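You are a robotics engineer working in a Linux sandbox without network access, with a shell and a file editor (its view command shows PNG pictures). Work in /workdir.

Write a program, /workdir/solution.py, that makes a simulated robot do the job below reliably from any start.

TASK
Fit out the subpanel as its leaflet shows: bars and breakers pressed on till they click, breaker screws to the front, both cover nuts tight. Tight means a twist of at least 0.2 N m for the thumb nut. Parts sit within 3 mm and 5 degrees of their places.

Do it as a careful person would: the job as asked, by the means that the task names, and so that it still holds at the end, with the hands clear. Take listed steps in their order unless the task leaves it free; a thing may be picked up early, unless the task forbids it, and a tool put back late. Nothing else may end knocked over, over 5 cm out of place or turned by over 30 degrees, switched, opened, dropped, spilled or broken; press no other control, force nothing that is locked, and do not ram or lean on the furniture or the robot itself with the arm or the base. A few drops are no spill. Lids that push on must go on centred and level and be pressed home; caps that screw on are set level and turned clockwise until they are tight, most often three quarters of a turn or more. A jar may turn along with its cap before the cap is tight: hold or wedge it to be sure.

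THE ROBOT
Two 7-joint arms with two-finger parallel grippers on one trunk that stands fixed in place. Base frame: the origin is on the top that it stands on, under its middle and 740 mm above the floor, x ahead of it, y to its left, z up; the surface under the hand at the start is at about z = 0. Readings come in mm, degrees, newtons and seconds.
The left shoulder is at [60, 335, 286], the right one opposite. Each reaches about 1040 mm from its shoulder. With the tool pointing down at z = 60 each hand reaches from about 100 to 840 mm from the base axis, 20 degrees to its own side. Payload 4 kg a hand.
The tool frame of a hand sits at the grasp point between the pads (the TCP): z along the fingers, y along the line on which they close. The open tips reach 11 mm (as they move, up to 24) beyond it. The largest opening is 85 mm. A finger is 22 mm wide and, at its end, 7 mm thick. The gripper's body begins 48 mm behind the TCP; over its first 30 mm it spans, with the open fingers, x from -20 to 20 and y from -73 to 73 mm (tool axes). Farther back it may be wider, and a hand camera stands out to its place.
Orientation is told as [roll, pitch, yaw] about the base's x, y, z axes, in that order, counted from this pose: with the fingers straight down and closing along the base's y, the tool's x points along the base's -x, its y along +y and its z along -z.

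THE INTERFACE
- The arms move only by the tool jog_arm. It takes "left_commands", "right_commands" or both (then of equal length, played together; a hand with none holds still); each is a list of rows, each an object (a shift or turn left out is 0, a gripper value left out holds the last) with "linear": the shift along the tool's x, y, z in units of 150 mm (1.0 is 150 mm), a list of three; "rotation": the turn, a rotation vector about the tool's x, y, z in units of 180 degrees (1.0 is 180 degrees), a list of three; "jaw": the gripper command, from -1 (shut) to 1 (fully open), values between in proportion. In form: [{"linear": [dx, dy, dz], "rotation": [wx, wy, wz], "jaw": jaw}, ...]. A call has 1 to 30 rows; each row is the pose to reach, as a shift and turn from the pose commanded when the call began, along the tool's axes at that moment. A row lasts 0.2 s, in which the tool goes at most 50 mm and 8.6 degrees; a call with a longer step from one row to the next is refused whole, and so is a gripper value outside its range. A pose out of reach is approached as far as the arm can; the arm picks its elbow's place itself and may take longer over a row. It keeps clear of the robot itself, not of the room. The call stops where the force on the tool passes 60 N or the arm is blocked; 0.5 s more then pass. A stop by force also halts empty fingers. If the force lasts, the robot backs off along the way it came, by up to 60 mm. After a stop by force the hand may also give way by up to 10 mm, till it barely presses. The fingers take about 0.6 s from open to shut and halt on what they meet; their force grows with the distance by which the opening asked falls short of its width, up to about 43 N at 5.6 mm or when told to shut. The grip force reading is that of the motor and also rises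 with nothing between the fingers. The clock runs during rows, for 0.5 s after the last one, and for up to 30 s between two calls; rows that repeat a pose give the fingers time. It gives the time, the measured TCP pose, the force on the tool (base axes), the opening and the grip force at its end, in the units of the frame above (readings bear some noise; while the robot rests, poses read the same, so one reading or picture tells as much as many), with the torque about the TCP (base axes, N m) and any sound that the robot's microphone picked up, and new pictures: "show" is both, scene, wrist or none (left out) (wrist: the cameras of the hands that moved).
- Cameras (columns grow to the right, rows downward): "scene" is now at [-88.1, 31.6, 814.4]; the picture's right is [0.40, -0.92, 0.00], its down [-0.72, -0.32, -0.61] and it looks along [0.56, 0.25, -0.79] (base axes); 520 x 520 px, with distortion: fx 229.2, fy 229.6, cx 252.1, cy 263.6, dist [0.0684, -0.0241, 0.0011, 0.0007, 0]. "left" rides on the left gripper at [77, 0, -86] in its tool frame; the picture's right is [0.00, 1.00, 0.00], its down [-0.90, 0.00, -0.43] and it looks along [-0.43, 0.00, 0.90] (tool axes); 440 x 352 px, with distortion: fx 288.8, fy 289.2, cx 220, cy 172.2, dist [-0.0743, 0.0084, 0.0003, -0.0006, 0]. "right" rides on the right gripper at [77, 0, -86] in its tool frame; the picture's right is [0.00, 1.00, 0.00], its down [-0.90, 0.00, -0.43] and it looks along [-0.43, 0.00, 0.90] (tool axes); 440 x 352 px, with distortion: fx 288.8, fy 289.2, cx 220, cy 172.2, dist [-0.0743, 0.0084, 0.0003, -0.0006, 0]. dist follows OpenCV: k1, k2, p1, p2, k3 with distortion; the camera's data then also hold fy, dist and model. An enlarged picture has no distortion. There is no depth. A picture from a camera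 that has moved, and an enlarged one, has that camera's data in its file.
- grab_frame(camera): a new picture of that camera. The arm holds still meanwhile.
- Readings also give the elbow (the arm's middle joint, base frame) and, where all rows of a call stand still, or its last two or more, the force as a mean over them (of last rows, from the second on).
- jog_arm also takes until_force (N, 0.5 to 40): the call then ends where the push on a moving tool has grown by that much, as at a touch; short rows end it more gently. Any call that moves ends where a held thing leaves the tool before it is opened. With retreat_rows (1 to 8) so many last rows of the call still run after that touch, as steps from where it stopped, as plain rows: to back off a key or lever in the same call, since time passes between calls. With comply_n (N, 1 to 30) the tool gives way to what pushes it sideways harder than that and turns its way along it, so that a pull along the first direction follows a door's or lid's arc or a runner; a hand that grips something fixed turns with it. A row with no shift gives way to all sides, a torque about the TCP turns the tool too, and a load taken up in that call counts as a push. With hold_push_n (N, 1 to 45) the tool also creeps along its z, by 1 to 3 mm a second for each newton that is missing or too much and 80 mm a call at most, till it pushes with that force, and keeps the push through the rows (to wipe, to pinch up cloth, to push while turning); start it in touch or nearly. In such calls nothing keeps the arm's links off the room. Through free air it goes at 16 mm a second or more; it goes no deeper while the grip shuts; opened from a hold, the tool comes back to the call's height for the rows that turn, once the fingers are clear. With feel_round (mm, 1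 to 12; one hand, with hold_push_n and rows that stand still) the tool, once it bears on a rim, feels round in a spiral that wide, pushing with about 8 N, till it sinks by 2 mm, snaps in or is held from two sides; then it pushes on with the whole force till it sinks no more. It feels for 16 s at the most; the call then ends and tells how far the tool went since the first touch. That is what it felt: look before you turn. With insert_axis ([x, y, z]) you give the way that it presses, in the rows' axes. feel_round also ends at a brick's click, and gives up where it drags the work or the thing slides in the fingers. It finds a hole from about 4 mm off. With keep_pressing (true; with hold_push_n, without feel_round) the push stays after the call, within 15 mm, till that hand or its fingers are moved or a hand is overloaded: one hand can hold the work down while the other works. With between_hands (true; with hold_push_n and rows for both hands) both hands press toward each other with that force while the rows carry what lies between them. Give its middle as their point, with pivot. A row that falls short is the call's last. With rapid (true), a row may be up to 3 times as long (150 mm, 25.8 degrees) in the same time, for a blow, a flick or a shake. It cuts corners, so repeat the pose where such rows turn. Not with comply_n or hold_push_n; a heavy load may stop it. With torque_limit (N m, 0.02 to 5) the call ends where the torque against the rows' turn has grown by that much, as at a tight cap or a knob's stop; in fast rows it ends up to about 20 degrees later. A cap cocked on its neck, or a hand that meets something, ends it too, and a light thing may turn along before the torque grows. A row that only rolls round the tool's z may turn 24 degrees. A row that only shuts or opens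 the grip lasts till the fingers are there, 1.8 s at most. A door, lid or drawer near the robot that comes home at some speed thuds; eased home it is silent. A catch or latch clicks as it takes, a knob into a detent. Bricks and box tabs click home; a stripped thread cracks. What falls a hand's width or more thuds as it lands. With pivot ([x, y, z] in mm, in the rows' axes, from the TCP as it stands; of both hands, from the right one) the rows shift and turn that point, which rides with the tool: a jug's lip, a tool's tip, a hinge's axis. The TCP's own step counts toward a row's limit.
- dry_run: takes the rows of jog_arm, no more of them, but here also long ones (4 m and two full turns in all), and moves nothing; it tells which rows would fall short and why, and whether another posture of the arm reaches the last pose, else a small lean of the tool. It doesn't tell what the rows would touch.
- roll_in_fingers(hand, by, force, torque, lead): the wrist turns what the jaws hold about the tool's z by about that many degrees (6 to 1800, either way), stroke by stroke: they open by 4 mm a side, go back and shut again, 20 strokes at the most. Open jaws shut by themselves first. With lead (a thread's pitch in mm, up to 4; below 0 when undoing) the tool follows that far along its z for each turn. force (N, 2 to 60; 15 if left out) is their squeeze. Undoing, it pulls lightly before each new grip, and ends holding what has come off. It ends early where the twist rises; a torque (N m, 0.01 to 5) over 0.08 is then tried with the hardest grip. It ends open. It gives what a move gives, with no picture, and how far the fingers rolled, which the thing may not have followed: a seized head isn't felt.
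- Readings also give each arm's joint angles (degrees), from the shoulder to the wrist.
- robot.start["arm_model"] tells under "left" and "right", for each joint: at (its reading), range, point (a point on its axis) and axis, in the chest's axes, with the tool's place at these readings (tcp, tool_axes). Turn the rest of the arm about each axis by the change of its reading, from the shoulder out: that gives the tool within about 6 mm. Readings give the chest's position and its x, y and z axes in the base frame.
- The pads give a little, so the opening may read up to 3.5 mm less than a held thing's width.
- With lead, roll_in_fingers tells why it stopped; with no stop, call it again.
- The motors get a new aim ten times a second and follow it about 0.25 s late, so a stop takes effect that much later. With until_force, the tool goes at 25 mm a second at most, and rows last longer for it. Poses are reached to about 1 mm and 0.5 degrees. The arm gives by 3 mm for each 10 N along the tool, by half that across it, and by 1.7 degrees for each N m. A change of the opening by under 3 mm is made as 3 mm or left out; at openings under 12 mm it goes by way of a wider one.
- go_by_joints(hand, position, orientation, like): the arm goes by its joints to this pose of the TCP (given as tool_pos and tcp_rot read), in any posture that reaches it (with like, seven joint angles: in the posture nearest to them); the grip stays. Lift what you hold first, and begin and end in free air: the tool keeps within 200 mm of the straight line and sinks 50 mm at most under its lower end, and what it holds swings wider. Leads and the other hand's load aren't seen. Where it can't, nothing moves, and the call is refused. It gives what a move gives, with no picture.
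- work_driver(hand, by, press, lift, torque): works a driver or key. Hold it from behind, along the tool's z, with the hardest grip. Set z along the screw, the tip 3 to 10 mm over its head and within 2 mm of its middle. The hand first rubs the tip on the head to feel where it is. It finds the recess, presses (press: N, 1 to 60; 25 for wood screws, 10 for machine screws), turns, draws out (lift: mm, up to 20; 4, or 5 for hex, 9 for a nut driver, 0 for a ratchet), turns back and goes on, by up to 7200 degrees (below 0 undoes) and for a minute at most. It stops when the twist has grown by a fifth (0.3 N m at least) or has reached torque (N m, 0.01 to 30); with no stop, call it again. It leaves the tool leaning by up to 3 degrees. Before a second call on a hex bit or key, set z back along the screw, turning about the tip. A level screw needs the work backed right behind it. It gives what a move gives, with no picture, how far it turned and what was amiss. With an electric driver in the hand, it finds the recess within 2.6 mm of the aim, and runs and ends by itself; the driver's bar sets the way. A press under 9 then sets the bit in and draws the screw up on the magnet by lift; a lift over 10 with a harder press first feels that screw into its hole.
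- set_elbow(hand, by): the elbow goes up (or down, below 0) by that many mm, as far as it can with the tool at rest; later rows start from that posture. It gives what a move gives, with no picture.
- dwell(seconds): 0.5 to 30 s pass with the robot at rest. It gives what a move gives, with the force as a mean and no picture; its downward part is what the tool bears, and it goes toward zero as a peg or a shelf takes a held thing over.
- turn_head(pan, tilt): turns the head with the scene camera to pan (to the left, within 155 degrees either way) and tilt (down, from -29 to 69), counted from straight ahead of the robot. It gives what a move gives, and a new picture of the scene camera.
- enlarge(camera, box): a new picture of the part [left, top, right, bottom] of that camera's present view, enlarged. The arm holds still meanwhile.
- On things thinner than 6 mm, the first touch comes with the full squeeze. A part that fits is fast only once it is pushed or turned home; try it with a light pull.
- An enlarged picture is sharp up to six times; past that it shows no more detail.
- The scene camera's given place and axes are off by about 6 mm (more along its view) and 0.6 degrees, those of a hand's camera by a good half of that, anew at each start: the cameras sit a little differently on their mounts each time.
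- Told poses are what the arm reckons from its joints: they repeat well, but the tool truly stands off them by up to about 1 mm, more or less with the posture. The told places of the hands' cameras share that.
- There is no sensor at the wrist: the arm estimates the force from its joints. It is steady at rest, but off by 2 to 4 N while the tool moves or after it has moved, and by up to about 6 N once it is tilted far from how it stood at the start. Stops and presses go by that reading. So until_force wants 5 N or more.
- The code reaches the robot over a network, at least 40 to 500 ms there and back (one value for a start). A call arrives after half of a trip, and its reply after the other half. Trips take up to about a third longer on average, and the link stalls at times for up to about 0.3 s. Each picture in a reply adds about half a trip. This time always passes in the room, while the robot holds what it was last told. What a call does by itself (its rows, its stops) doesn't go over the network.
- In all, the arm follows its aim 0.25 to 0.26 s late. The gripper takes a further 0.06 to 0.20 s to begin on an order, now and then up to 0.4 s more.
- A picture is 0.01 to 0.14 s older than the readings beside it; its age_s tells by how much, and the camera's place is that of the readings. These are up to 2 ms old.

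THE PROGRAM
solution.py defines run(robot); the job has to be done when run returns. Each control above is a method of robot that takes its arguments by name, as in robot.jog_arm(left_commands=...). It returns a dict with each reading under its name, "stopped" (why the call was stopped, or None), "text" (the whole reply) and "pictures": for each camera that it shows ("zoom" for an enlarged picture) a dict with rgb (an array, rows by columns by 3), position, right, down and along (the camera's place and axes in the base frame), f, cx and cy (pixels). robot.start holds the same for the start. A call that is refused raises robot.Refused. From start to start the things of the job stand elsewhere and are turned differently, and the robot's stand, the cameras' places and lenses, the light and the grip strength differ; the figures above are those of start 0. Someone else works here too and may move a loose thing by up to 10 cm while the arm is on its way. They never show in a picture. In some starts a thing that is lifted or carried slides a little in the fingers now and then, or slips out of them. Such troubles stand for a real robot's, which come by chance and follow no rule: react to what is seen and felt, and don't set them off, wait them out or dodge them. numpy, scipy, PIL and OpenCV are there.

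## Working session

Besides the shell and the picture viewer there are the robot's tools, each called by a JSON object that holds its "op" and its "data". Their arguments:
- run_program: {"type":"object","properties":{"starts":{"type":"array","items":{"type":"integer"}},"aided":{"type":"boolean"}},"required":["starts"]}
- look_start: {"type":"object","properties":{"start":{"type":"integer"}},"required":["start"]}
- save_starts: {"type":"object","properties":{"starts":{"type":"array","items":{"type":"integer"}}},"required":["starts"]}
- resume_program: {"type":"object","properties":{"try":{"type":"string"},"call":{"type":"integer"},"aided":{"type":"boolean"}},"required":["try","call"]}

Start 0 reads:
time: 0.0
left_tool_pos: [451.2, 434.6, 341.9]
left_tcp_rot: [0.0, 0.1, -0.1]
left_force: [0.0, 0.0, 0.0]
left_wrist_torque: [0.0, 0.0, 0.0]
left_width: 85.1
left_gripper_force: 0.0
left_joint angles: [1.8, 13.0, 22.1, 85.8, -4.9, 82.2, -159.5]
left_elbow: [158.1, 333.1, 695.2]
right_tool_pos: [374.9, -30.3, 358.6]
right_tcp_rot: [0.0, 0.0, -0.1]
right_force: [0.0, 0.0, 0.0]
right_wrist_torque: [0.0, 0.0, 0.0]
right_width: 85.1
right_gripper_force: 0.1
right_joint angles: [43.0, 16.8, -0.5, 77.0, 0.2, 86.3, 136.4]
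right_elbow: [152.0, -251.1, 689.0]
chest position: [-0.2, -0.0, 285.7]
chest axes: [[1.0, -0.0004, 0.0], [0.0004, 1.0, 0.0], [0.0, 0.0, 1.0]]
head pan, tilt: [23.7, 52.2]
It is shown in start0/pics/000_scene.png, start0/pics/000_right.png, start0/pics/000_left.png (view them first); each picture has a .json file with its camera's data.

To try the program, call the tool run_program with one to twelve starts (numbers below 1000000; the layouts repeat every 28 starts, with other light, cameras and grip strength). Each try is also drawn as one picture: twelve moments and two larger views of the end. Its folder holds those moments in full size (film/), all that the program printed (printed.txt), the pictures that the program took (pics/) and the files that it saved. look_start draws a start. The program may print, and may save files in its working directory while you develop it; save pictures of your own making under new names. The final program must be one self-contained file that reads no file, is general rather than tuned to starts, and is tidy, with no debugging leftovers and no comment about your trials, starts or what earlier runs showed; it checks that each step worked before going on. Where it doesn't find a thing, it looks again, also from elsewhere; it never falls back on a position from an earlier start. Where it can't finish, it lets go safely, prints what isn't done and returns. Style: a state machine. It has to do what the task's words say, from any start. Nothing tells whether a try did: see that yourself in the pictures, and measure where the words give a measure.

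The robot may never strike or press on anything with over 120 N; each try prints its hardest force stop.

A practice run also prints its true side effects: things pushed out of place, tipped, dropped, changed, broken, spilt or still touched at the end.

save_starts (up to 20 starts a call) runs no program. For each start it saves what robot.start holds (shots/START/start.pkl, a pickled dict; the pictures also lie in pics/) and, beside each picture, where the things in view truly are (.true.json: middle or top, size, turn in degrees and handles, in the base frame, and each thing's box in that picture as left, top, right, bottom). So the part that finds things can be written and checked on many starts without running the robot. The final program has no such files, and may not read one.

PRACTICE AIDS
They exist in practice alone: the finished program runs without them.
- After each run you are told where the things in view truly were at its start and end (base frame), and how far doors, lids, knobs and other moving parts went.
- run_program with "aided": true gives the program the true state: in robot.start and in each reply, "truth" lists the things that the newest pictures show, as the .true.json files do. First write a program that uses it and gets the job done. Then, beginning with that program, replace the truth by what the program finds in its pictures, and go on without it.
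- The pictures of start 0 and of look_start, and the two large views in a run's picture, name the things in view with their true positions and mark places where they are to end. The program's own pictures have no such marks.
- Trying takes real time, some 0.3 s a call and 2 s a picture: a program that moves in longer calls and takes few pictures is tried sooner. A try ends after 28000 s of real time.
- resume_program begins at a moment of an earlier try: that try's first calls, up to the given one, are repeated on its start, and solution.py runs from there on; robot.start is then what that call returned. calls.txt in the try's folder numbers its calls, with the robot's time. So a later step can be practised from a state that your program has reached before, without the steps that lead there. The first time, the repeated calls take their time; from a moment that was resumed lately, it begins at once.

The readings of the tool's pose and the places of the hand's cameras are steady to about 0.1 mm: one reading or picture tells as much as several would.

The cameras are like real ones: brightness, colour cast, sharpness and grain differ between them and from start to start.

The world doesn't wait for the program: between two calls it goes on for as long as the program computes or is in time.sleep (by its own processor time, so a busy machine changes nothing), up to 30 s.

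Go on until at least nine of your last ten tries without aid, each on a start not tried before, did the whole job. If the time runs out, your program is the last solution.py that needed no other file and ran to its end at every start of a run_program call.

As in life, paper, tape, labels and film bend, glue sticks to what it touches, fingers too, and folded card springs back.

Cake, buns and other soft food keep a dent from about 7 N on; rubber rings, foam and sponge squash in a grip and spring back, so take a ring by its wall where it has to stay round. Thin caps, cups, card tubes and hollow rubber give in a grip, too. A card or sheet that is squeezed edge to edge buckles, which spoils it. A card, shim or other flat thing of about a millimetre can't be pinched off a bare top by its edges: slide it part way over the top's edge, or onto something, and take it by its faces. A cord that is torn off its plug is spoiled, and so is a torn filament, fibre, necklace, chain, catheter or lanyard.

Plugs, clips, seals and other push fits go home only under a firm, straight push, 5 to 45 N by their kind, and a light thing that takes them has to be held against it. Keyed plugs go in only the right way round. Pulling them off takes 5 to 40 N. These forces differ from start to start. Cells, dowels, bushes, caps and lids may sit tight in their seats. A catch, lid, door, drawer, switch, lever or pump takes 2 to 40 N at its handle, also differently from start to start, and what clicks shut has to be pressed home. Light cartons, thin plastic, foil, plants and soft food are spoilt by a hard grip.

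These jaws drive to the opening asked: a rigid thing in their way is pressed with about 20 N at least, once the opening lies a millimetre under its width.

```bash
cd /workdir; ls -laR . | head -50; cat start0/pics/*.json; nproc; free -g
```

```text
.:
total 16
drwxr-xr-x  4 agent agent 4096 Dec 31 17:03 .
drwxr-xr-x 22 root  root  4096 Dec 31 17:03 ..
drwxr-xr-x  2 agent agent 4096 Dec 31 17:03 pics
drwxr-xr-x  3 agent agent 4096 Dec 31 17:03 start0

./pics:
total 8
drwxr-xr-x 2 agent agent 4096 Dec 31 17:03 .
drwxr-xr-x 4 agent agent 4096 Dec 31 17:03 ..

./start0:
total 12
drwxr-xr-x 3 agent agent 4096 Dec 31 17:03 .
drwxr-xr-x 4 agent agent 4096 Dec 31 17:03 ..
drwxr-xr-x 2 agent agent 4096 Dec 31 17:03 pics

./start0/pics:
total 988
drwxr-xr-x 2 agent agent   4096 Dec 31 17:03 .
drwxr-xr-x 3 agent agent   4096 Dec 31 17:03 ..
-rw-r--r-- 1 agent agent    272 Jan  1  1970 000_left.json
-rw-r--r-- 1 agent agent 254080 Jan  1  1970 000_left.png
-rw-r--r-- 1 agent agent    269 Jan  1  1970 000_right.json
-rw-r--r-- 1 agent agent 265129 Jan  1  1970 000_right.png
-rw-r--r-- 1 agent agent    272 Jan  1  1970 000_scene.json
-rw-r--r-- 1 agent agent 463761 Jan  1  1970 000_scene.png
{"position": [374.1, 434.6, 428.3], "right": [0.0009, 1.0, -0.0024], "down": [0.9036, 0.0002, 0.4283], "along": [0.4283, -0.0025, -0.9036], "f": 288.8, "cx": 220.0, "cy": 172.2, "fy": 289.2, "dist": [-0.0743, 0.0084, 0.0003, -0.0006, 0], "model": "radial", "age_s": 0.097}{"position": [297.7, -29.7, 445.0], "right": [0.001, 1.0, -0.0021], "down": [0.9031, -0.0, 0.4294], "along": [0.4294, -0.0023, -0.9031], "f": 288.8, "cx": 220.0, "cy": 172.2, "fy": 289.2, "dist": [-0.0743, 0.0084, 0.0003, -0.0006, 0], "model": "radial", "age_s": 0.075}{"position": [-88.1, 31.6, 814.4], "right": [0.4019, -0.9157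, 0.0], "down": [-0.7237, -0.3176, -0.6127], "along": [0.5611, 0.2462, -0.7903], "f": 229.2, "cx": 252.1, "cy": 263.6, "fy": 229.6, "dist": [0.0684, -0.0241, 0.0011, 0.0007, 0], "model": "radial", "age_s": 0.102}2
               total        used        free      shared  buff/cache   available
Mem:               3           0           3           0           0           3
Swap:              0           0           0
```

View /workdir/start0/pics/000_scene.png

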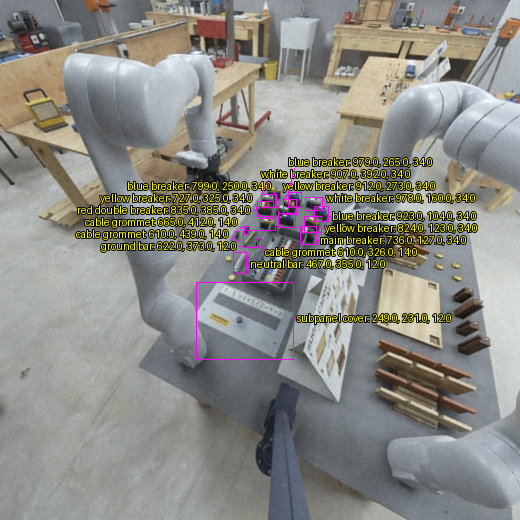

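View /workdir/start0/pics/000_right.png

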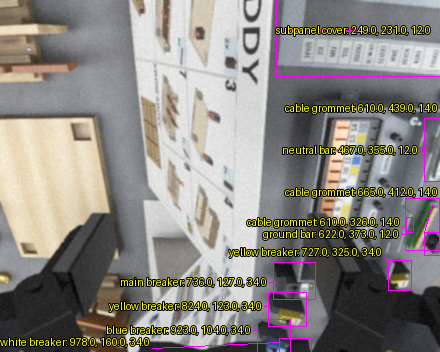

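View /workdir/start0/pics/000_left.png

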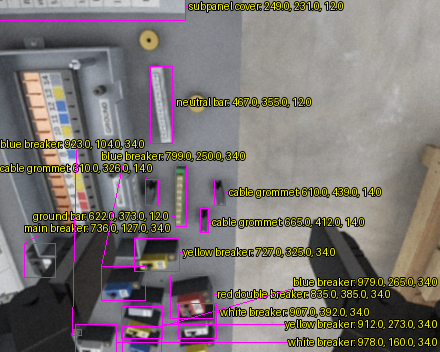

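{"op": "save_starts", "data": {"starts": [0,1,2,3,4,5,6,7,8,9,10,11,12,13,14,15,16,17,18,19]}}

```text
shots/0: start.pkl, pics/000_scene.true.json, pics/000_right.true.json, pics/000_left.true.json
shots/1: start.pkl, pics/000_scene.true.json, pics/000_right.true.json, pics/000_left.true.json
shots/2: start.pkl, pics/000_scene.true.json, pics/000_right.true.json, pics/000_left.true.json
shots/3: start.pkl, pics/000_scene.true.json, pics/000_right.true.json, pics/000_left.true.json
shots/4: start.pkl, pics/000_scene.true.json, pics/000_right.true.json, pics/000_left.true.json
start 5: the simulator could not run this start; take another
shots/6: start.pkl, pics/000_scene.true.json, pics/000_right.true.json, pics/000_left.true.json
shots/7: start.pkl, pics/000_scene.true.json, pics/000_right.true.json, pics/000_left.true.json
shots/8: start.pkl, pics/000_scene.true.json, pics/000_right.true.json, pics/000_left.true.json
shots/9: start.pkl, pics/000_scene.true.json, pics/000_right.true.json, pics/000_left.true.json
start 10: the simulator could not run this start; take another
shots/11: start.pkl, pics/000_scene.true.json, pics/000_right.true.json, pics/000_left.true.json
shots/12: start.pkl, pics/000_scene.true.json, pics/000_right.true.json, pics/000_left.true.json
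shots/13: start.pkl, pics/000_scene.true.json, pics/000_right.true.json, pics/000_left.true.json
shots/14: start.pkl, pics/000_scene.true.json, pics/000_right.true.json, pics/000_left.true.json
shots/15: start.pkl, pics/000_scene.true.json, pics/000_right.true.json, pics/000_left.true.json
shots/16: start.pkl, pics/000_scene.true.json, pics/000_right.true.json, pics/000_left.true.json
shots/17: start.pkl, pics/000_scene.true.json, pics/000_right.true.json, pics/000_left.true.json
shots/18: start.pkl, pics/000_scene.true.json, pics/000_right.true.json, pics/000_left.true.json
shots/19: start.pkl, pics/000_scene.true.json, pics/000_right.true.json, pics/000_left.true.json
```

{"op": "look_start", "data": {"start": 1}}

```text
time: 0.0
left_tool_pos: [444.9, 404.4, 336.9]
left_tcp_rot: [0.0, 0.0, 0.0]
left_force: [0.0, 0.0, 0.0]
left_wrist_torque: [0.0, 0.0, 0.0]
left_width: 85.3
left_gripper_force: 0.1
left_joint angles: [22.9, 12.9, 43.4, 89.4, -8.9, 81.3, -158.8]
left_elbow: [152.9, 298.0, 695.0]
right_tool_pos: [374.7, 35.5, 360.7]
right_tcp_rot: [0.1, 0.0, -0.1]
right_force: [0.0, 0.0, 0.0]
right_wrist_torque: [0.0, 0.0, 0.0]
right_width: 85.3
right_gripper_force: 0.0
right_joint angles: [52.7, 23.4, 6.0, 66.9, -2.5, 89.7, 132.8]
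right_elbow: [165.9, -200.0, 672.0]
chest position: [-0.1, -0.0, 285.8]
chest axes: [[1.0, -0.0004, 0.0], [0.0004, 1.0, 0.0], [0.0, 0.0, 1.0]]
head pan, tilt: [23.2, 54.7]
pictures: runs/002_start1/pics/000_scene.png, runs/002_start1/pics/000_right.png, runs/002_start1/pics/000_left.png
```

```bash
cd /workdir; ls . runs shots shots/0 shots/0/pics; cat shots/0/pics/000_scene.true.json; echo; cat shots/0/pics/000_left.true.json; python3 -c "
import pickle
d=pickle.load(open('shots/0/start.pkl','rb'))
for k,v in d.items():
    if k=='pictures':
        for c,p in v.items(): print(c,{a:(b if a!='rgb' else b.shape) for a,b in p.items()})
    else: print(k,':',v)
"
```

```text
.:
pics
runs
shots
start0

runs:
002_start1

shots:
0
1
11
12
13
14
15
16
17
18
19
2
3
4
6
7
8
9

shots/0:
pics
start.pkl

shots/0/pics:
000_left.json
000_left.png
000_left.true.json
000_right.json
000_right.png
000_right.true.json
000_scene.json
000_scene.png
000_scene.true.json
{"time_s": 0.0, "things": [{"name": "cable grommet", "centre": [610.0, 326.0, 14.0], "size": [32.0, 13.0, 27.0], "yaw": 166.0, "tilt": 0, "foot_top_z": [0.0, 27.0], "box": [255, 238, 261, 246]}, {"name": "cable grommet", "centre": [665.0, 412.0, 14.0], "size": [32.0, 13.0, 27.0], "yaw": 178.0, "tilt": 0, "foot_top_z": [0.0, 27.0], "box": [244, 226, 249, 234]}, {"name": "cable grommet", "centre": [610.0, 439.0, 14.0], "size": [32.0, 13.0, 27.0], "yaw": -169.0, "tilt": 0, "foot_top_z": [0.0, 27.0], "box": [235, 231, 239, 240]}, {"name": "subpanel cover", "centre": [249.0, 231.0, 12.0], "size": [332.0, 182.0, 24.0], "yaw": -92.0, "tilt": 0, "foot_top_z": [0.0, 24.0], "box": [196, 282, 293, 359]}, {"name": "neutral bar", "centre": [467.0, 355.0, 12.0], "size": [110.0, 15.0, 23.0], "yaw": -176.0, "tilt": 0, "foot_top_z": [0.0, 23.0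], "box": [233, 252, 246, 273]}, {"name": "ground bar", "centre": [622.0, 373.0, 12.0], "size": [110.0, 15.0, 23.0], "yaw": 175.0, "tilt": 0, "foot_top_z": [0.0, 23.0], "box": [243, 230, 257, 247]}, {"name": "main breaker", "centre": [736.0, 127.0, 34.0], "size": [37.0, 75.0, 67.0], "yaw": -177.0, "tilt": 0, "foot_top_z": [0.0, 67.0], "box": [300, 226, 316, 244]}, {"name": "red double breaker", "centre": [835.0, 385.0, 34.0], "size": [37.0, 75.0, 67.0], "yaw": -166.0, "tilt": 0, "foot_top_z": [0.0, 67.0], "box": [257, 201, 273, 216]}, {"name": "yellow breaker", "centre": [912.0, 273.0, 34.0], "size": [18.0, 75.0, 67.0], "yaw": 155.0, "tilt": 0, "foot_top_z": [0.0, 67.0], "box": [283, 199, 296, 214]}, {"name": "yellow breaker", "centre": [727.0, 325.0, 34.0], "size": [18.0, 75.0, 67.0], "yaw": -178.0, "tilt": 0, "foot_top_z": [0.0, 67.0], "box": [259, 218, 275, 230]}, {"name": "white breaker", "centre": [978.0, 160.0, 34.0], "size": [18.0, 75.0, 67.0], "yaw": 176.0, "tilt": 0, "foot_top_z": [0.0, 67.0], "box": [305, 197, 322, 210]}, {"name": "blue breaker", "centre": [799.0, 250.0, 34.0], "size": [18.0, 75.0, 67.0], "yaw": -174.0, "tilt": 0, "foot_top_z": [0.0, 67.0], "box": [278, 213, 295, 227]}, {"name": "white breaker", "centre": [907.0, 392.0, 34.0], "size": [18.0, 75.0, 67.0], "yaw": -171.0, "tilt": 0, "foot_top_z": [0.0, 67.0], "box": [261, 194, 276, 207]}, {"name": "yellow breaker", "centre": [824.0, 123.0, 34.0], "size": [18.0, 75.0, 67.0], "yaw": 163.0, "tilt": 0, "foot_top_z": [0.0, 67.0], "box": [304, 216, 321, 232]}, {"name": "blue breaker", "centre": [979.0, 265.0, 34.0], "size": [18.0, 75.0, 67.0], "yaw": 152.0, "tilt": 0, "foot_top_z": [0.0, 67.0], "box": [288, 192, 301, 207]}, {"name": "blue breaker", "centre": [923.0, 104.0, 34.0], "size": [18.0, 75.0, 67.0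], "yaw": 149.0, "tilt": 0, "foot_top_z": [0.0, 67.0], "box": [314, 206, 328, 221]}]}
{"time_s": 0.0, "things": [{"name": "cable grommet", "centre": [610.0, 326.0, 14.0], "size": [32.0, 13.0, 27.0], "yaw": 166.0, "tilt": 0, "foot_top_z": [0.0, 27.0], "box": [145, 179, 158, 205]}, {"name": "cable grommet", "centre": [665.0, 412.0, 14.0], "size": [32.0, 13.0, 27.0], "yaw": 178.0, "tilt": 0, "foot_top_z": [0.0, 27.0], "box": [200, 208, 208, 232]}, {"name": "cable grommet", "centre": [610.0, 439.0, 14.0], "size": [32.0, 13.0, 27.0], "yaw": -169.0, "tilt": 0, "foot_top_z": [0.0, 27.0], "box": [214, 179, 225, 205]}, {"name": "subpanel cover", "centre": [249.0, 231.0, 12.0], "size": [332.0, 182.0, 24.0], "yaw": -92.0, "tilt": 0, "foot_top_z": [0.0, 24.0], "box": [-9, -17, 185, 20]}, {"name": "neutral bar", "centre": [467.0, 355.0, 12.0], "size": [110.0, 15.0, 23.0], "yaw": -176.0, "tilt": 0, "foot_top_z": [0.0, 23.0], "box": [150, 66, 172, 143]}, {"name": "ground bar", "centre": [622.0, 373.0, 12.0], "size": [110.0, 15.0, 23.0], "yaw": 175.0, "tilt": 0, "foot_top_z": [0.0, 23.0], "box": [175, 165, 186, 226]}, {"name": "main breaker", "centre": [736.0, 127.0, 34.0], "size": [37.0, 75.0, 67.0], "yaw": -177.0, "tilt": 0, "foot_top_z": [0.0, 67.0], "box": [24, 243, 55, 277]}, {"name": "red double breaker", "centre": [835.0, 385.0, 34.0], "size": [37.0, 75.0, 67.0], "yaw": -166.0, "tilt": 0, "foot_top_z": [0.0, 67.0], "box": [170, 275, 213, 318]}, {"name": "yellow breaker", "centre": [912.0, 273.0, 34.0], "size": [18.0, 75.0, 67.0], "yaw": 155.0, "tilt": 0, "foot_top_z": [0.0, 67.0], "box": [121, 306, 162, 338]}, {"name": "yellow breaker", "centre": [727.0, 325.0, 34.0], "size": [18.0, 75.0, 67.0], "yaw": -178.0, "tilt": 0, "foot_top_z": [0.0, 67.0], "box": [134, 238, 179, 271]}, {"name":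 "white breaker", "centre": [978.0, 160.0, 34.0], "size": [18.0, 75.0, 67.0], "yaw": 176.0, "tilt": 0, "foot_top_z": [0.0, 67.0], "box": [75, 324, 116, 357]}, {"name": "blue breaker", "centre": [799.0, 250.0, 34.0], "size": [18.0, 75.0, 67.0], "yaw": -174.0, "tilt": 0, "foot_top_z": [0.0, 67.0], "box": [101, 266, 145, 300]}, {"name": "white breaker", "centre": [907.0, 392.0, 34.0], "size": [18.0, 75.0, 67.0], "yaw": -171.0, "tilt": 0, "foot_top_z": [0.0, 67.0], "box": [178, 303, 216, 338]}, {"name": "yellow breaker", "centre": [824.0, 123.0, 34.0], "size": [18.0, 75.0, 67.0], "yaw": 163.0, "tilt": 0, "foot_top_z": [0.0, 67.0]}, {"name": "blue breaker", "centre": [979.0, 265.0, 34.0], "size": [18.0, 75.0, 67.0], "yaw": 152.0, "tilt": 0, "foot_top_z": [0.0, 67.0], "box": [122, 326, 161, 358]}, {"name": "blue breaker", "centre": [923.0, 104.0, 34.0], "size": [18.0, 75.0, 67.0], "yaw": 149.0, "tilt": 0, "foot_top_z": [0.0, 67.0], "box": [72, 329, 81, 335]}]}stopped : None
text : time: 0.0
left_tool_pos: [451.2, 434.6, 341.9]
left_tcp_rot: [0.0, 0.1, -0.1]
left_force: [0.0, 0.0, 0.0]
left_wrist_torque: [0.0, 0.0, 0.0]
left_width: 85.1
left_gripper_force: 0.0
left_joint angles: [1.8, 13.0, 22.1, 85.8, -4.9, 82.2, -159.5]
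left_elbow: [158.1, 333.1, 695.2]
right_tool_pos: [374.9, -30.3, 358.6]
right_tcp_rot: [0.0, 0.0, -0.1]
right_force: [0.0, 0.0, 0.0]
right_wrist_torque: [0.0, 0.0, 0.0]
right_width: 85.1
right_gripper_force: 0.1
right_joint angles: [43.0, 16.8, -0.5, 77.0, 0.2, 86.3, 136.4]
right_elbow: [152.0, -251.1, 689.0]
chest position: [-0.2, -0.0, 285.7]
chest axes: [[1.0, -0.0004, 0.0], [0.0004, 1.0, 0.0], [0.0, 0.0, 1.0]]
head pan, tilt: [23.7, 52.2]
time : 0.0
left_tool_pos : [451.2, 434.6, 341.9]
left_tcp_rot : [0.0, 0.1, -0.1]
left_force : [0.0, 0.0, 0.0]
left_wrist_torque : [0.0, 0.0, 0.0]
left_width : 85.1
left_gripper_force : 0.0
left_joint angles : [1.8, 13.0, 22.1, 85.8, -4.9, 82.2, -159.5]
left_elbow : [158.1, 333.1, 695.2]
right_tool_pos : [374.9, -30.3, 358.6]
right_tcp_rot : [0.0, 0.0, -0.1]
right_force : [0.0, 0.0, 0.0]
right_wrist_torque : [0.0, 0.0, 0.0]
right_width : 85.1
right_gripper_force : 0.1
right_joint angles : [43.0, 16.8, -0.5, 77.0, 0.2, 86.3, 136.4]
right_elbow : [152.0, -251.1, 689.0]
chest position : [-0.2, -0.0, 285.7]
chest axes : [[1.0, -0.0004, 0.0], [0.0004, 1.0, 0.0], [0.0, 0.0, 1.0]]
head pan, tilt : [23.7, 52.2]
scene {'position': array([-88.1,  31.6, 814.4]), 'right': array([ 0.4019, -0.9157,  0.    ]), 'down': array([-0.7237, -0.3176, -0.6127]), 'along': array([ 0.5611,  0.2462, -0.7903]), 'f': 229.2, 'cx': 252.1, 'cy': 263.6, 'fy': 229.6, 'dist': array([ 0.0684, -0.0241,  0.0011,  0.0007,  0.    ]), 'model': 'radial', 'age_s': 0.102, 'rgb': (520, 520, 3)}
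right {'position': array([297.7, -29.7, 445. ]), 'right': array([ 0.001 ,  1.    , -0.0021]), 'down': array([ 0.9031, -0.    ,  0.4294]), 'along': array([ 0.4294, -0.0023, -0.9031]), 'f': 288.8, 'cx': 220.0, 'cy': 172.2, 'fy': 289.2, 'dist': array([-0.0743,  0.0084,  0.0003, -0.0006,  0.    ]), 'model': 'radial', 'age_s': 0.075, 'rgb': (352, 440, 3)}
left {'position': array([374.1, 434.6, 428.3]), 'right': array([ 9.0e-04,  1.0e+00, -2.4e-03]), 'down': array([9.036e-01, 2.000e-04, 4.283e-01]), 'along': array([ 0.4283, -0.0025, -0.9036]), 'f': 288.8, 'cx': 220.0, 'cy': 172.2, 'fy': 289.2, 'dist': array([-0.0743,  0.0084,  0.0003, -0.0006,  0.    ]), 'model': 'radial', 'age_s': 0.097, 'rgb': (352, 440, 3)}
arm_model : {'left': {'at': [1.84, 13.05, 22.11, 85.81, -4.93, 82.19, -159.53], 'range': [[-175.0, 175.0], [-126.0, 126.0], [-175.0, 175.0], [2.0, 145.0], [-175.0, 175.0], [-117.0, 117.0], [-175.0, 175.0]], 'point': [[60.0, 330.0, -128.3], [60.2, 335.4, 0.0], [107.9, 340.2, 205.0], [157.5, 332.7, 409.4], [353.1, 398.8, 380.2], [451.5, 435.3, 365.7], [451.3, 435.0, 198.2]], 'axis': [[0.0, 0.0, -1.0], [0.0321, 0.9995, 0.0], [0.2257, -0.0072, 0.9742], [-0.3368, 0.9378, 0.085], [0.9282, 0.3458, -0.1374], [-0.3491, 0.9371, -0.0001], [-0.0014, -0.0006, -1.0]], 'slides': [False, False, False, False, False, False, False], 'tcp': [451.1, 434.9, 56.2], 'tool_axes': [[-1.0, 0.0007, 0.0014], [0.0007, 1.0, -0.0006], [-0.0014, -0.0006, -1.0]]}, 'right': {'at': [43.03, 16.77, -0.51, 76.97, 0.16, 86.27, 136.42], 'range': [[-175.0, 175.0], [-126.0, 126.0], [-175.0, 175.0], [2.0, 145.0], [-175.0, 175.0], [-117.0, 117.0], [-175.0, 175.0]], 'point': [[60.0, -330.0, -128.3], [63.7, -333.9, 0.0], [112.4, -297.2, 201.5], [152.4, -251.1, 402.9], [298.8, -103.2, 389.3], [375.3, -30.3, 382.4], [375.1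, -30.2, 214.9]], 'axis': [[0.0, 0.0, 1.0], [-0.6824, 0.7309, 0.0], [-0.2109, -0.1969, -0.9575], [-0.6887, 0.725, 0.0026], [-0.7234, -0.6874, 0.0653], [-0.6888, 0.7249, -0.0002], [0.0001, 0.0004, 1.0]], 'slides': [False, False, False, False, False, False, False], 'tcp': [375.1, -30.3, 72.9], 'tool_axes': [[-1.0, 0.0007, 0.0001], [0.0007, 1.0, -0.0004], [-0.0001, -0.0004, -1.0]]}}
```

View /workdir/runs/002_start1/pics/000_scene.png

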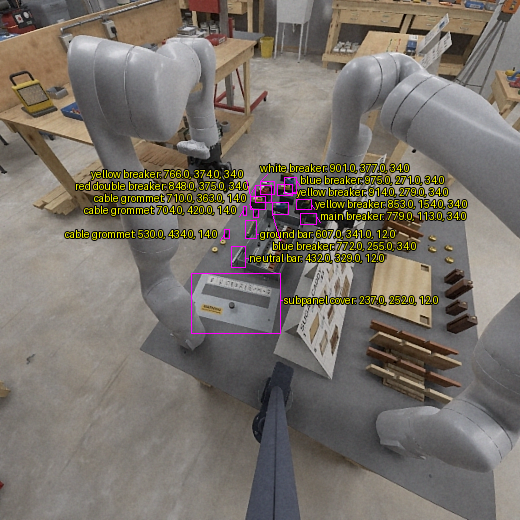

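```bash
cd /workdir; mkdir -p tmp; cat > tmp/mont.py <<'E'
import pickle,glob,numpy as np,cv2,json,os
ss=sorted(int(s) for s in os.listdir('shots'))
ims=[]
for s in ss:
    d=pickle.load(open(f'shots/{s}/start.pkl','rb'))
    im=d['pictures']['scene']['rgb'][150:450,110:510].copy()
    cv2.putText(im,str(s),(5,20),0,0.7,(255,255,0),2)
    ims.append(im)
    print(s,d['left_tool_pos'],d['right_tool_pos'],d['head pan, tilt'],d['pictures']['scene']['position'],d['pictures']['scene']['f'],d['pictures']['left']['f'], d['chest position'])
while len(ims)%9: ims.append(ims[0]*0)
for k in range(len(ims)//9):
    a=ims[9*k:9*k+9]
    m=np.vstack([np.hstack(a[3*i:3*i+3]) for i in range(3)])
    cv2.imwrite(f'tmp/m{k}.png',cv2.resize(m,None,fx=1.3,fy=1.3,interpolation=cv2.INTER_CUBIC)[...,::-1])
E
python3 tmp/mont.py
```

```text
0 [451.2, 434.6, 341.9] [374.9, -30.3, 358.6] [23.7, 52.2] [-88.1  31.6 814.4] 229.2 288.8 [-0.2, -0.0, 285.7]
1 [444.9, 404.4, 336.9] [374.7, 35.5, 360.7] [23.2, 54.7] [-90.3  30.  811. ] 228.5 288.8 [-0.1, -0.0, 285.8]
2 [423.3, 427.6, 292.4] [374.8, 29.4, 340.3] [26.6, 52.6] [-90.2  35.  813.9] 255.8 288.8 [0.1, 0.1, 285.7]
3 [492.4, 597.5, 273.2] [375.1, 30.1, 337.6] [29.9, 50.8] [-90.7  39.9 816.2] 217.8 288.8 [-0.1, 0.0, 285.8]
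4 [437.0, 448.6, 368.4] [375.0, 24.2, 332.1] [22.0, 53.1] [-88.1  29.  813.2] 213.7 288.8 [0.0, -0.0, 285.6]
6 [390.3, 490.8, 316.0] [375.3, -27.1, 360.8] [29.0, 53.9] [-92.9  37.1 812.1] 258.2 288.8 [-0.1, 0.0, 285.8]
7 [411.6, 355.0, 333.5] [374.6, 38.3, 354.7] [23.3, 57.8] [-93.7  28.5 806.9] 237.6 288.8 [0.1, 0.2, 285.8]
8 [439.3, 446.9, 338.0] [376.2, -3.8, 290.0] [28.7, 53.3] [-92.1  37.1 812.8] 242.1 288.8 [-0.3, -0.2, 285.8]
9 [465.9, 553.0, 302.0] [374.9, -28.0, 351.9] [25.9, 49.0] [-86.4  35.8 818.9] 228.2 288.8 [-0.2, 0.0, 285.6]
11 [433.8, 506.3, 264.9] [375.6, 18.2, 283.0] [16.1, 51.5] [-83.9  22.  815.4] 214.8 288.8 [-0.0, -0.1, 285.8]
12 [431.4, 495.8, 268.5] [374.6, 36.0, 342.2] [23.1, 56.1] [-91.7  29.1 809.2] 220.3 288.8 [-0.0, -0.1, 286.0]
13 [431.2, 454.8, 367.5] [375.1, -26.1, 318.1] [23.7, 50.1] [-86.1  32.5 817.3] 215.1 288.8 [-0.0, 0.1, 285.9]
14 [420.1, 345.6, 367.1] [374.1, -36.2, 283.9] [28.5, 53.8] [-92.5  36.6 812.2] 237.4 288.8 [-0.1, 0.1, 285.8]
15 [464.0, 421.6, 348.7] [376.6, -3.1, 322.5] [31.0, 54.6] [-94.9  39.2 811.2] 247.3 288.8 [-0.0, -0.1, 285.9]
16 [474.9, 453.1, 281.5] [376.5, -1.0, 275.5] [30.0, 53.4] [-93.1  38.7 812.8] 225.6 288.8 [0.1, 0.1, 285.9]
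17 [443.4, 438.4, 326.8] [374.8, 30.9, 293.4] [30.1, 55.9] [-95.6  37.3 809.4] 244.2 288.8 [-0.1, 0.1, 285.7]
18 [460.6, 436.3, 360.6] [374.6, 33.5, 304.8] [21.0, 51.1] [-85.5  28.5 815.9] 253.6 288.8 [0.0, -0.2, 285.6]
19 [538.0, 520.3, 268.3] [376.0, -5.3, 294.5] [28.6, 56.4] [-95.2  35.4 808.8] 257.4 288.8 [-0.1, 0.0, 285.7]
```

View /workdir/tmp/m0.png

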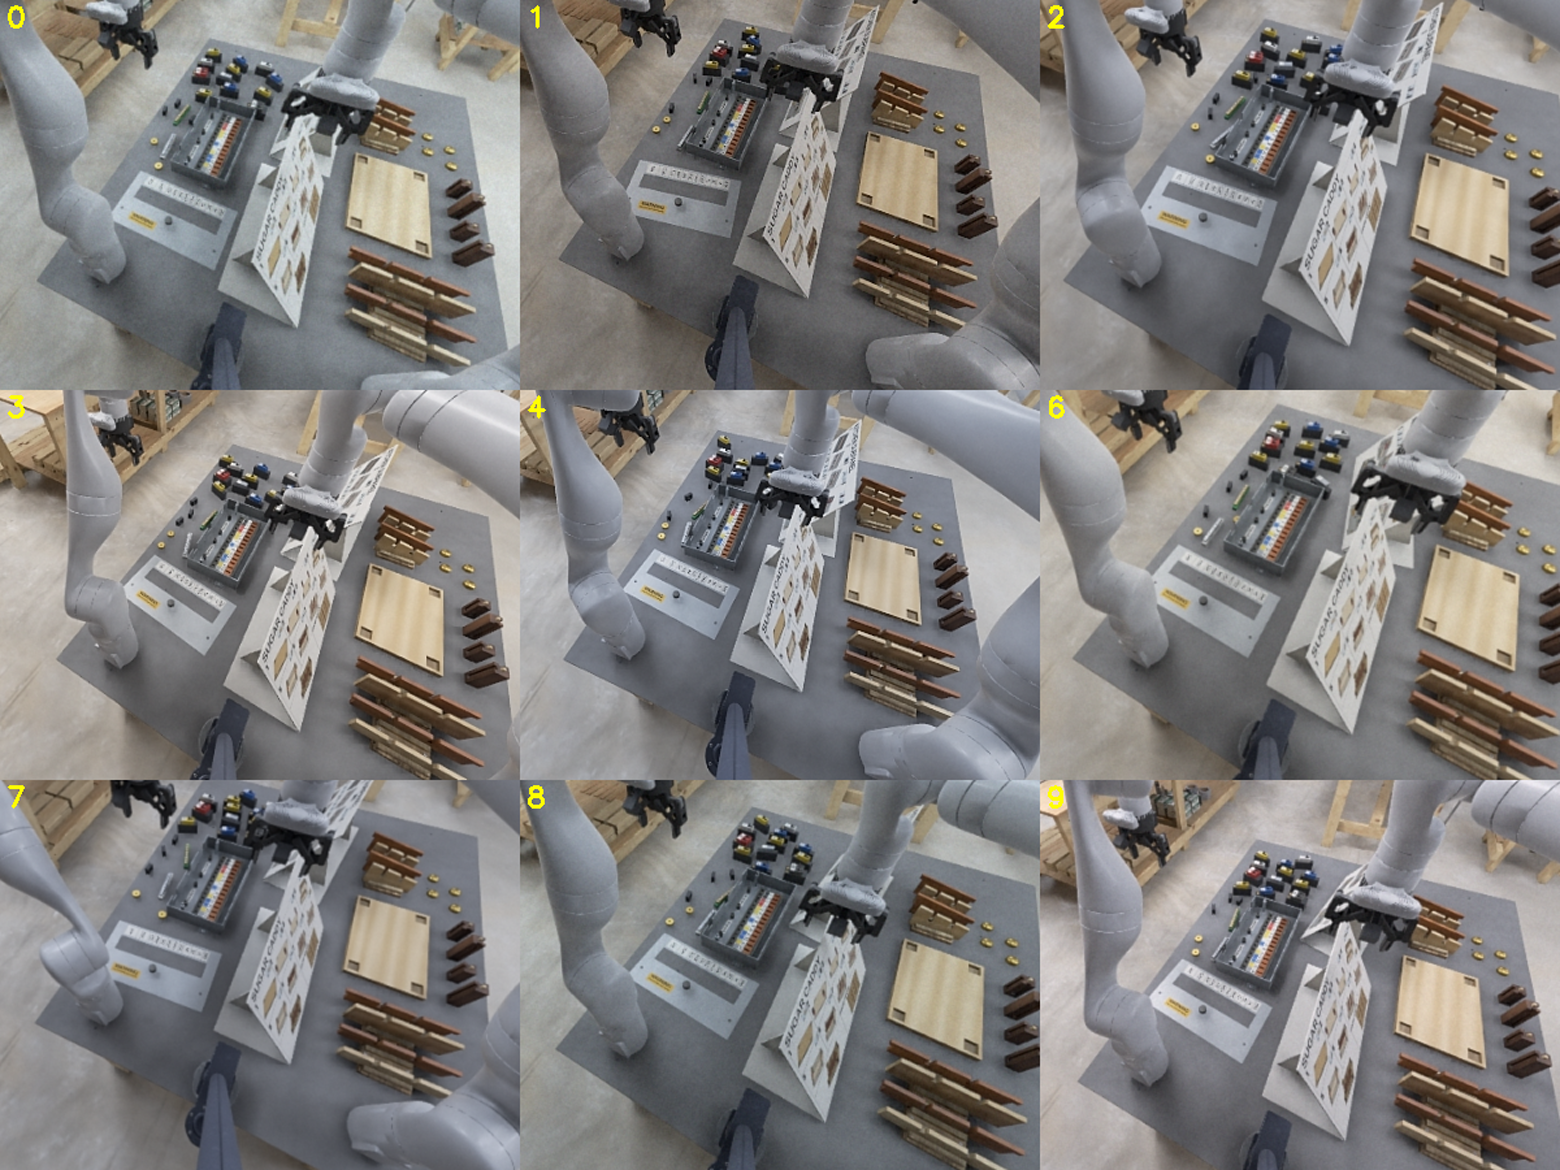

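```bash
cd /workdir; cat > tmp/tr.py <<'E'
import json,os,glob
ss=sorted(int(s) for s in os.listdir('shots'))
for s in ss:
    T={}
    for f in glob.glob(f'shots/{s}/pics/*.true.json'):
        for t in json.load(open(f))['things']:
            T[(t['name'],tuple(t['centre']))]=t
    print(s,'; '.join(f"{k[0].replace(' breaker','').replace('cable ','')} {int(k[1][0])},{int(k[1][1])},{int(t['yaw'])}" for k,t in sorted(T.items())))
E
python3 tmp/tr.py
```

```text
0 blue 799,250,-174; blue 923,104,149; blue 979,265,152; grommet 610,326,166; grommet 610,439,-169; grommet 665,412,178; ground bar 622,373,175; main 736,127,-177; neutral bar 467,355,-176; red double 835,385,-166; subpanel cover 249,231,-92; white 907,392,-171; white 978,160,176; yellow 727,325,-178; yellow 824,123,163; yellow 912,273,155
1 blue 772,255,-157; blue 894,136,179; blue 975,271,152; grommet 530,434,-166; grommet 704,420,-152; grommet 710,363,177; ground bar 607,341,-175; main 779,113,-172; neutral bar 432,329,178; red double 848,375,171; subpanel cover 237,252,-80; white 901,377,-177; white 963,111,-151; yellow 766,374,-164; yellow 853,154,-172; yellow 914,279,-167
2 blue 764,266,-170; blue 953,125,-179; blue 1011,135,-150; grommet 551,409,-153; grommet 621,425,-175; grommet 774,348,-150; ground bar 616,351,173; main 737,108,-178; neutral bar 488,328,164; red double 837,378,-166; subpanel cover 251,256,-84; white 918,353,171; white 1021,228,-165; yellow 729,379,-178; yellow 822,163,172; yellow 920,250,175
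3 blue 772,213,169; blue 894,105,-167; blue 972,257,166; grommet 546,427,170; grommet 602,409,-171; grommet 669,432,162; ground bar 612,334,174; main 760,103,-180; neutral bar 462,345,-161; red double 843,387,166; subpanel cover 264,274,-97; white 921,362,-176; white 972,122,165; yellow 769,367,154; yellow 828,153,161; yellow 882,276,-180
4 blue 796,255,-170; blue 914,122,-179; blue 959,197,-166; grommet 517,431,-158; grommet 639,404,154; grommet 740,348,-172; ground bar 597,329,166; main 735,102,155; neutral bar 463,335,-169; red double 854,373,166; subpanel cover 257,259,-96; white 924,351,178; white 979,101,164; yellow 790,354,168; yellow 842,111,-177; yellow 884,255,-179
6 blue 802,215,-178; blue 951,182,179; blue 1006,268,-162; grommet 482,421,-158; grommet 612,408,-166; grommet 686,392,174; ground bar 594,355,-177; main 735,255,179; neutral bar 428,364,179; red double 845,362,-168; subpanel cover 244,269,-92; white 903,373,174; white 1004,167,-161; yellow 760,371,177; yellow 870,148,-176; yellow 892,252,-169
7 blue 772,249,-164; blue 909,174,-180; blue 1000,245,165; grommet 525,440,177; grommet 621,432,-147; grommet 690,419,-175; ground bar 638,349,-160; main 798,152,-174; neutral bar 484,358,-173; red double 854,379,170; subpanel cover 226,261,-87; white 912,379,176; white 964,142,-176; yellow 762,400,-160; yellow 860,163,178; yellow 901,274,-174
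8 blue 751,263,-175; blue 920,164,175; blue 958,275,-174; grommet 532,435,-169; grommet 656,406,-158; grommet 699,352,-144; ground bar 596,325,167; main 793,152,-171; neutral bar 467,330,177; red double 857,381,171; subpanel cover 269,269,-94; white 931,400,-178; white 1007,253,173; yellow 799,356,-180; yellow 865,152,165; yellow 910,269,-177
9 blue 761,278,-148; blue 925,150,179; blue 958,263,-175; grommet 617,431,-153; grommet 699,400,-161; grommet 700,361,174; ground bar 605,340,-171; main 782,160,174; neutral bar 460,327,177; red double 842,362,166; subpanel cover 268,271,-96; white 901,362,-178; white 1019,201,-162; yellow 753,373,-161; yellow 859,167,-176; yellow 908,246,169
11 blue 774,266,-175; blue 888,151,173; blue 939,254,177; grommet 494,361,-178; grommet 513,419,173; grommet 644,334,-173; ground bar 586,371,-180; main 768,163,166; neutral bar 497,320,-173; red double 837,361,174; subpanel cover 268,241,-96; white 911,395,-150; white 1017,230,163; yellow 729,299,-166; yellow 837,168,-158; yellow 898,256,177
12 blue 748,244,-166; blue 922,139,-161; blue 1002,220,156; grommet 545,416,165; grommet 653,427,177; grommet 715,421,174; ground bar 674,357,160; main 789,112,170; neutral bar 471,324,170; red double 842,393,180; subpanel cover 211,265,-90; white 896,379,176; white 975,111,-169; yellow 768,412,-168; yellow 857,108,-177; yellow 909,269,-170
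13 blue 793,346,-167; blue 903,136,-152; blue 963,244,-178; grommet 533,444,-177; grommet 603,356,-173; grommet 641,428,164; ground bar 564,316,-177; main 782,144,171; neutral bar 478,360,173; red double 849,390,178; subpanel cover 253,246,-88; white 917,358,-163; white 1012,242,171; yellow 736,377,167; yellow 838,145,-175; yellow 892,246,179
14 blue 741,365,153; blue 865,151,-161; blue 965,237,-168; grommet 624,388,-169; grommet 683,398,168; grommet 743,277,179; ground bar 640,338,-161; main 788,159,165; neutral bar 456,337,172; red double 860,403,176; subpanel cover 246,243,-97; white 914,386,175; white 946,119,-177; yellow 802,268,-178; yellow 805,376,165; yellow 913,260,166
15 blue 806,271,180; blue 927,152,178; blue 964,248,179; grommet 529,436,162; grommet 604,362,-164; grommet 690,423,171; ground bar 591,320,172; main 793,169,172; neutral bar 412,354,-163; red double 850,366,172; subpanel cover 238,249,-89; white 908,347,173; white 968,154,-179; yellow 740,291,-178; yellow 856,152,168; yellow 921,253,-167
16 blue 736,259,163; blue 918,147,177; blue 996,245,-162; grommet 529,425,160; grommet 608,398,168; grommet 752,414,172; ground bar 611,354,174; main 791,150,176; neutral bar 397,345,167; red double 849,364,172; subpanel cover 221,270,-94; white 922,396,-174; white 998,149,168; yellow 798,382,-180; yellow 841,140,180; yellow 905,266,175
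17 blue 760,258,-157; blue 932,149,169; blue 999,271,176; grommet 583,446,-177; grommet 636,434,-158; grommet 681,390,170; ground bar 625,341,162; main 777,153,174; neutral bar 499,338,167; red double 839,367,170; subpanel cover 258,250,-102; white 911,414,-172; white 993,148,-161; yellow 731,358,174; yellow 855,138,-172; yellow 912,272,-176
18 blue 798,243,176; blue 910,154,-179; blue 988,239,-163; grommet 508,423,-148; grommet 671,349,-151; grommet 673,434,-148; ground bar 576,337,-176; main 790,142,168; neutral bar 390,323,-159; red double 831,376,-177; subpanel cover 213,236,-91; white 922,397,170; white 962,144,154; yellow 735,313,173; yellow 863,130,170; yellow 887,250,172
19 blue 800,241,-165; blue 898,157,-175; blue 976,143,152; grommet 603,406,174; grommet 633,314,173; grommet 688,431,171; ground bar 593,364,179; main 783,144,172; neutral bar 435,343,-155; red double 856,408,177; subpanel cover 236,253,-87; white 917,395,155; white 1014,242,165; yellow 772,366,168; yellow 850,155,-168; yellow 912,262,173
```

View /workdir/tmp/m1.png

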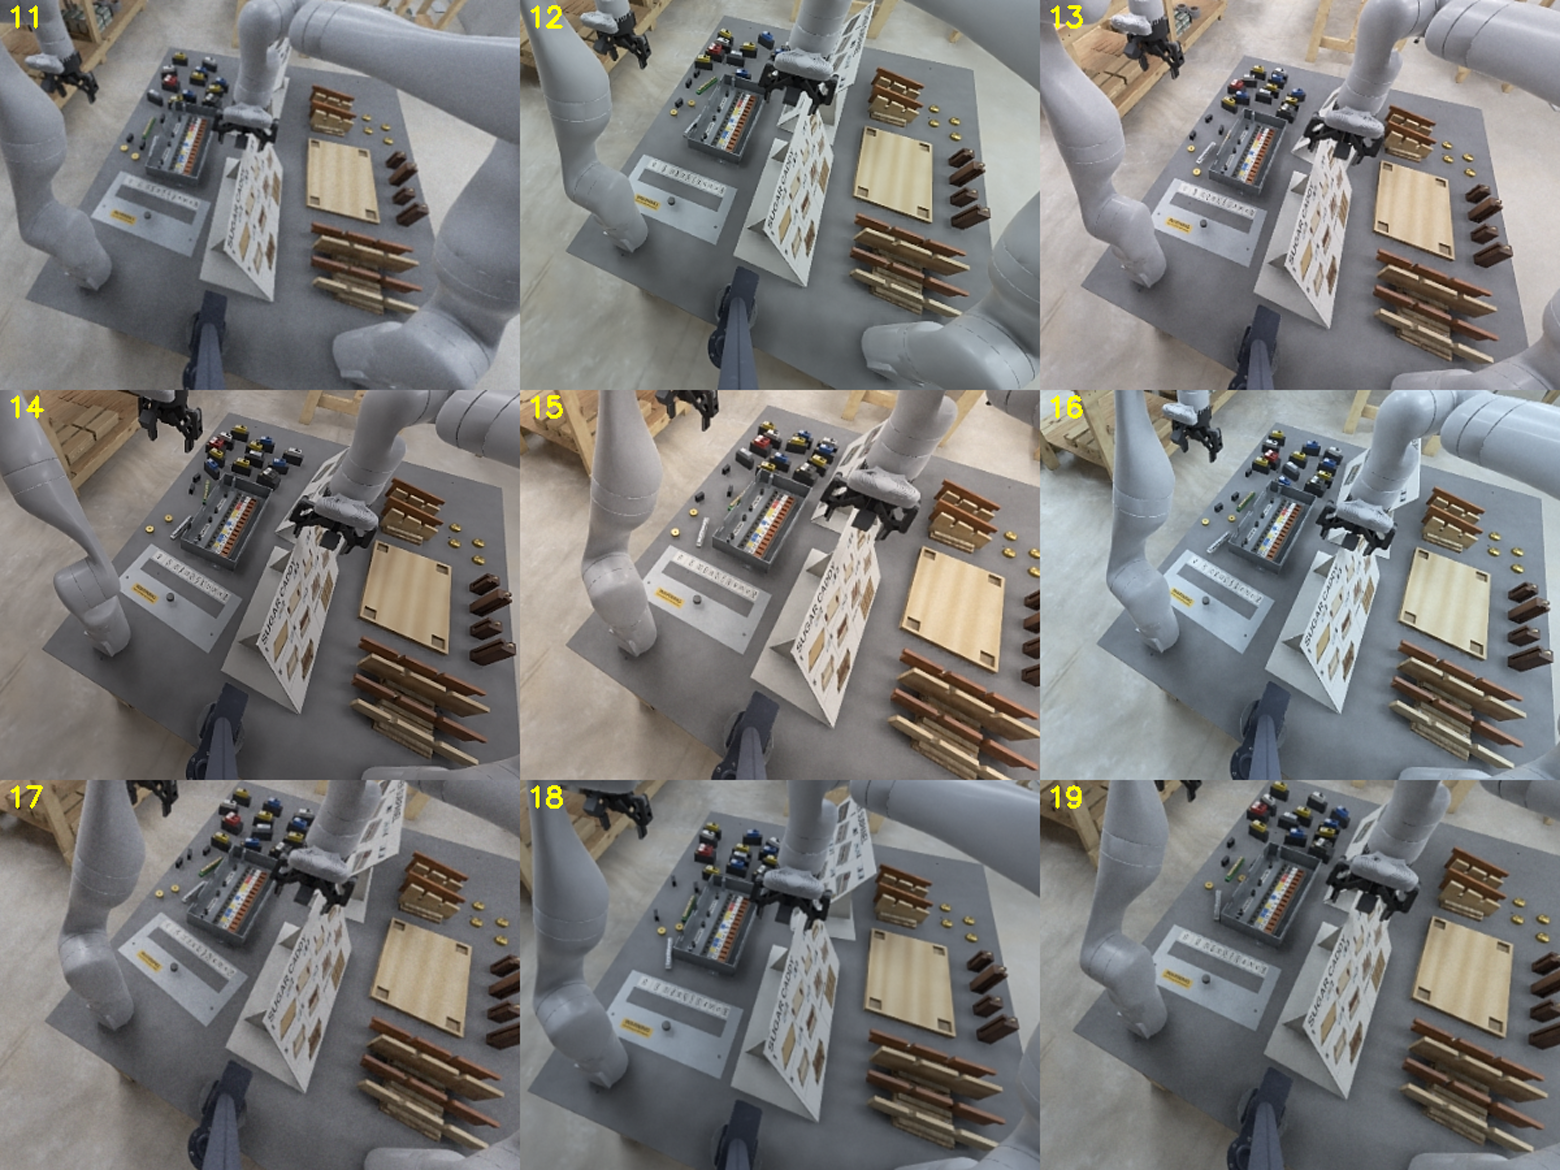

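```bash
cd /workdir; mkdir -p dev; cat > dev/lib.py <<'E'
import numpy as np, cv2, pickle, json
from scipy.spatial.transform import Rotation as Rot
R0=np.diag([-1.,1.,-1.])
def rpy2R(r): return Rot.from_euler('xyz',r,degrees=True).as_matrix()@R0
def R2rpy(R): return Rot.from_matrix(R@R0.T).as_euler('xyz',degrees=True)
CAM_P=np.array([77.,0,-86]); 
CAM_R=np.array([[0,1,0],[-0.9033,0,-0.429],[-0.429,0,0.9033]]).T
class Bot:
    def __init__(s,robot):
        s.r=robot; s.last=robot.start; s.n=0
    def pose(s,h):
        return np.array(s.last[h+'_tool_pos'],float), rpy2R(s.last[h+'_tcp_rot'])
    def call(s,name,**k):
        r=getattr(s.r,name)(**k)
        if 'left_tool_pos' in r: s.last=r
        return r
    def move(s,h,p,R=None,jaw=None,step=45,astep=8,**k):
        for it in range(6):
            p0,Ra=s.pose(h)
            if R is None: R=Ra
            d=Ra.T@(np.array(p,float)-p0); w=Rot.from_matrix(Ra.T@R).as_rotvec()
            n=int(max(1,np.ceil(np.linalg.norm(d)/step),np.ceil(np.degrees(np.linalg.norm(w))/astep)))
            rows=[]
            for i in range(1,min(n,30)+1):
                row=dict(linear=list(d*i/n/150),rotation=list(w*i/n/np.pi))
                if jaw is not None: row['jaw']=jaw
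                rows.append(row)
            r=s.call('jog_arm',**{h+'_commands':rows},**k)
            if r['stopped']: print('stopped',r['stopped'])
            if n<=30 or r['stopped']: break
        p1,R1=s.pose(h)
        e=np.linalg.norm(p1-p)
        if e>2: print('move err',h,np.round(p),np.round(p1-p,1), r['text'][:300])
        return r
    def look(s,h,campos,target,up):
        z=np.array(target,float)-campos; z/=np.linalg.norm(z)
        y=-np.array(up,float); y-=z*(y@z); y/=np.linalg.norm(y); x=np.cross(y,z)
        R=np.array([x,y,z]).T@CAM_R.T
        return np.array(campos)-R@CAM_P,R
    def snap(s,cam,name,box=None):
        r=s.call('grab_frame',camera=cam) if box is None else s.call('enlarge',camera=cam,box=box)
        pic=r['pictures'][cam if box is None else 'zoom']
        cv2.imwrite(name+'.png',pic['rgb'][...,::-1])
        pickle.dump(dict(pic=pic,truth=r.get('truth'),last={k:v for k,v in s.last.items() if k not in('pictures','truth','arm_model')}),open(name+'.pkl','wb'))
        return pic
E
cat > dev/e1.py <<'E'
def run(robot):
    b=Bot(robot)
    b.move('right',[400,-300,400])
    b.move('left',[450,450,400])
    r=b.call('turn_head',pan=0,tilt=40)
    print(r['text'])
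    b.snap('scene','s0')
    b.snap('scene','s1',[170,170,350,350])
    for i,(x,y) in enumerate([(300,260),(450,260),(600,260),(750,260)]):
        b.move('left',[x,y,300],rpy2R([0,0,0]))
        b.snap('left',f'l{i}')
    p,R=b.look('left',np.array([750,300,420.]),[780,0,130],[0,0,1])
    print(p,R2rpy(R))
    r=b.call('go_by_joints',hand='left',position=list(p),orientation=list(R2rpy(R)))
    print(r['text'])
    b.snap('left','leaf0')
    r=b.snap('left','leaf1',[110,88,330,264])
E
cat dev/lib.py dev/e1.py > solution.py
```

```text
(no output)
```

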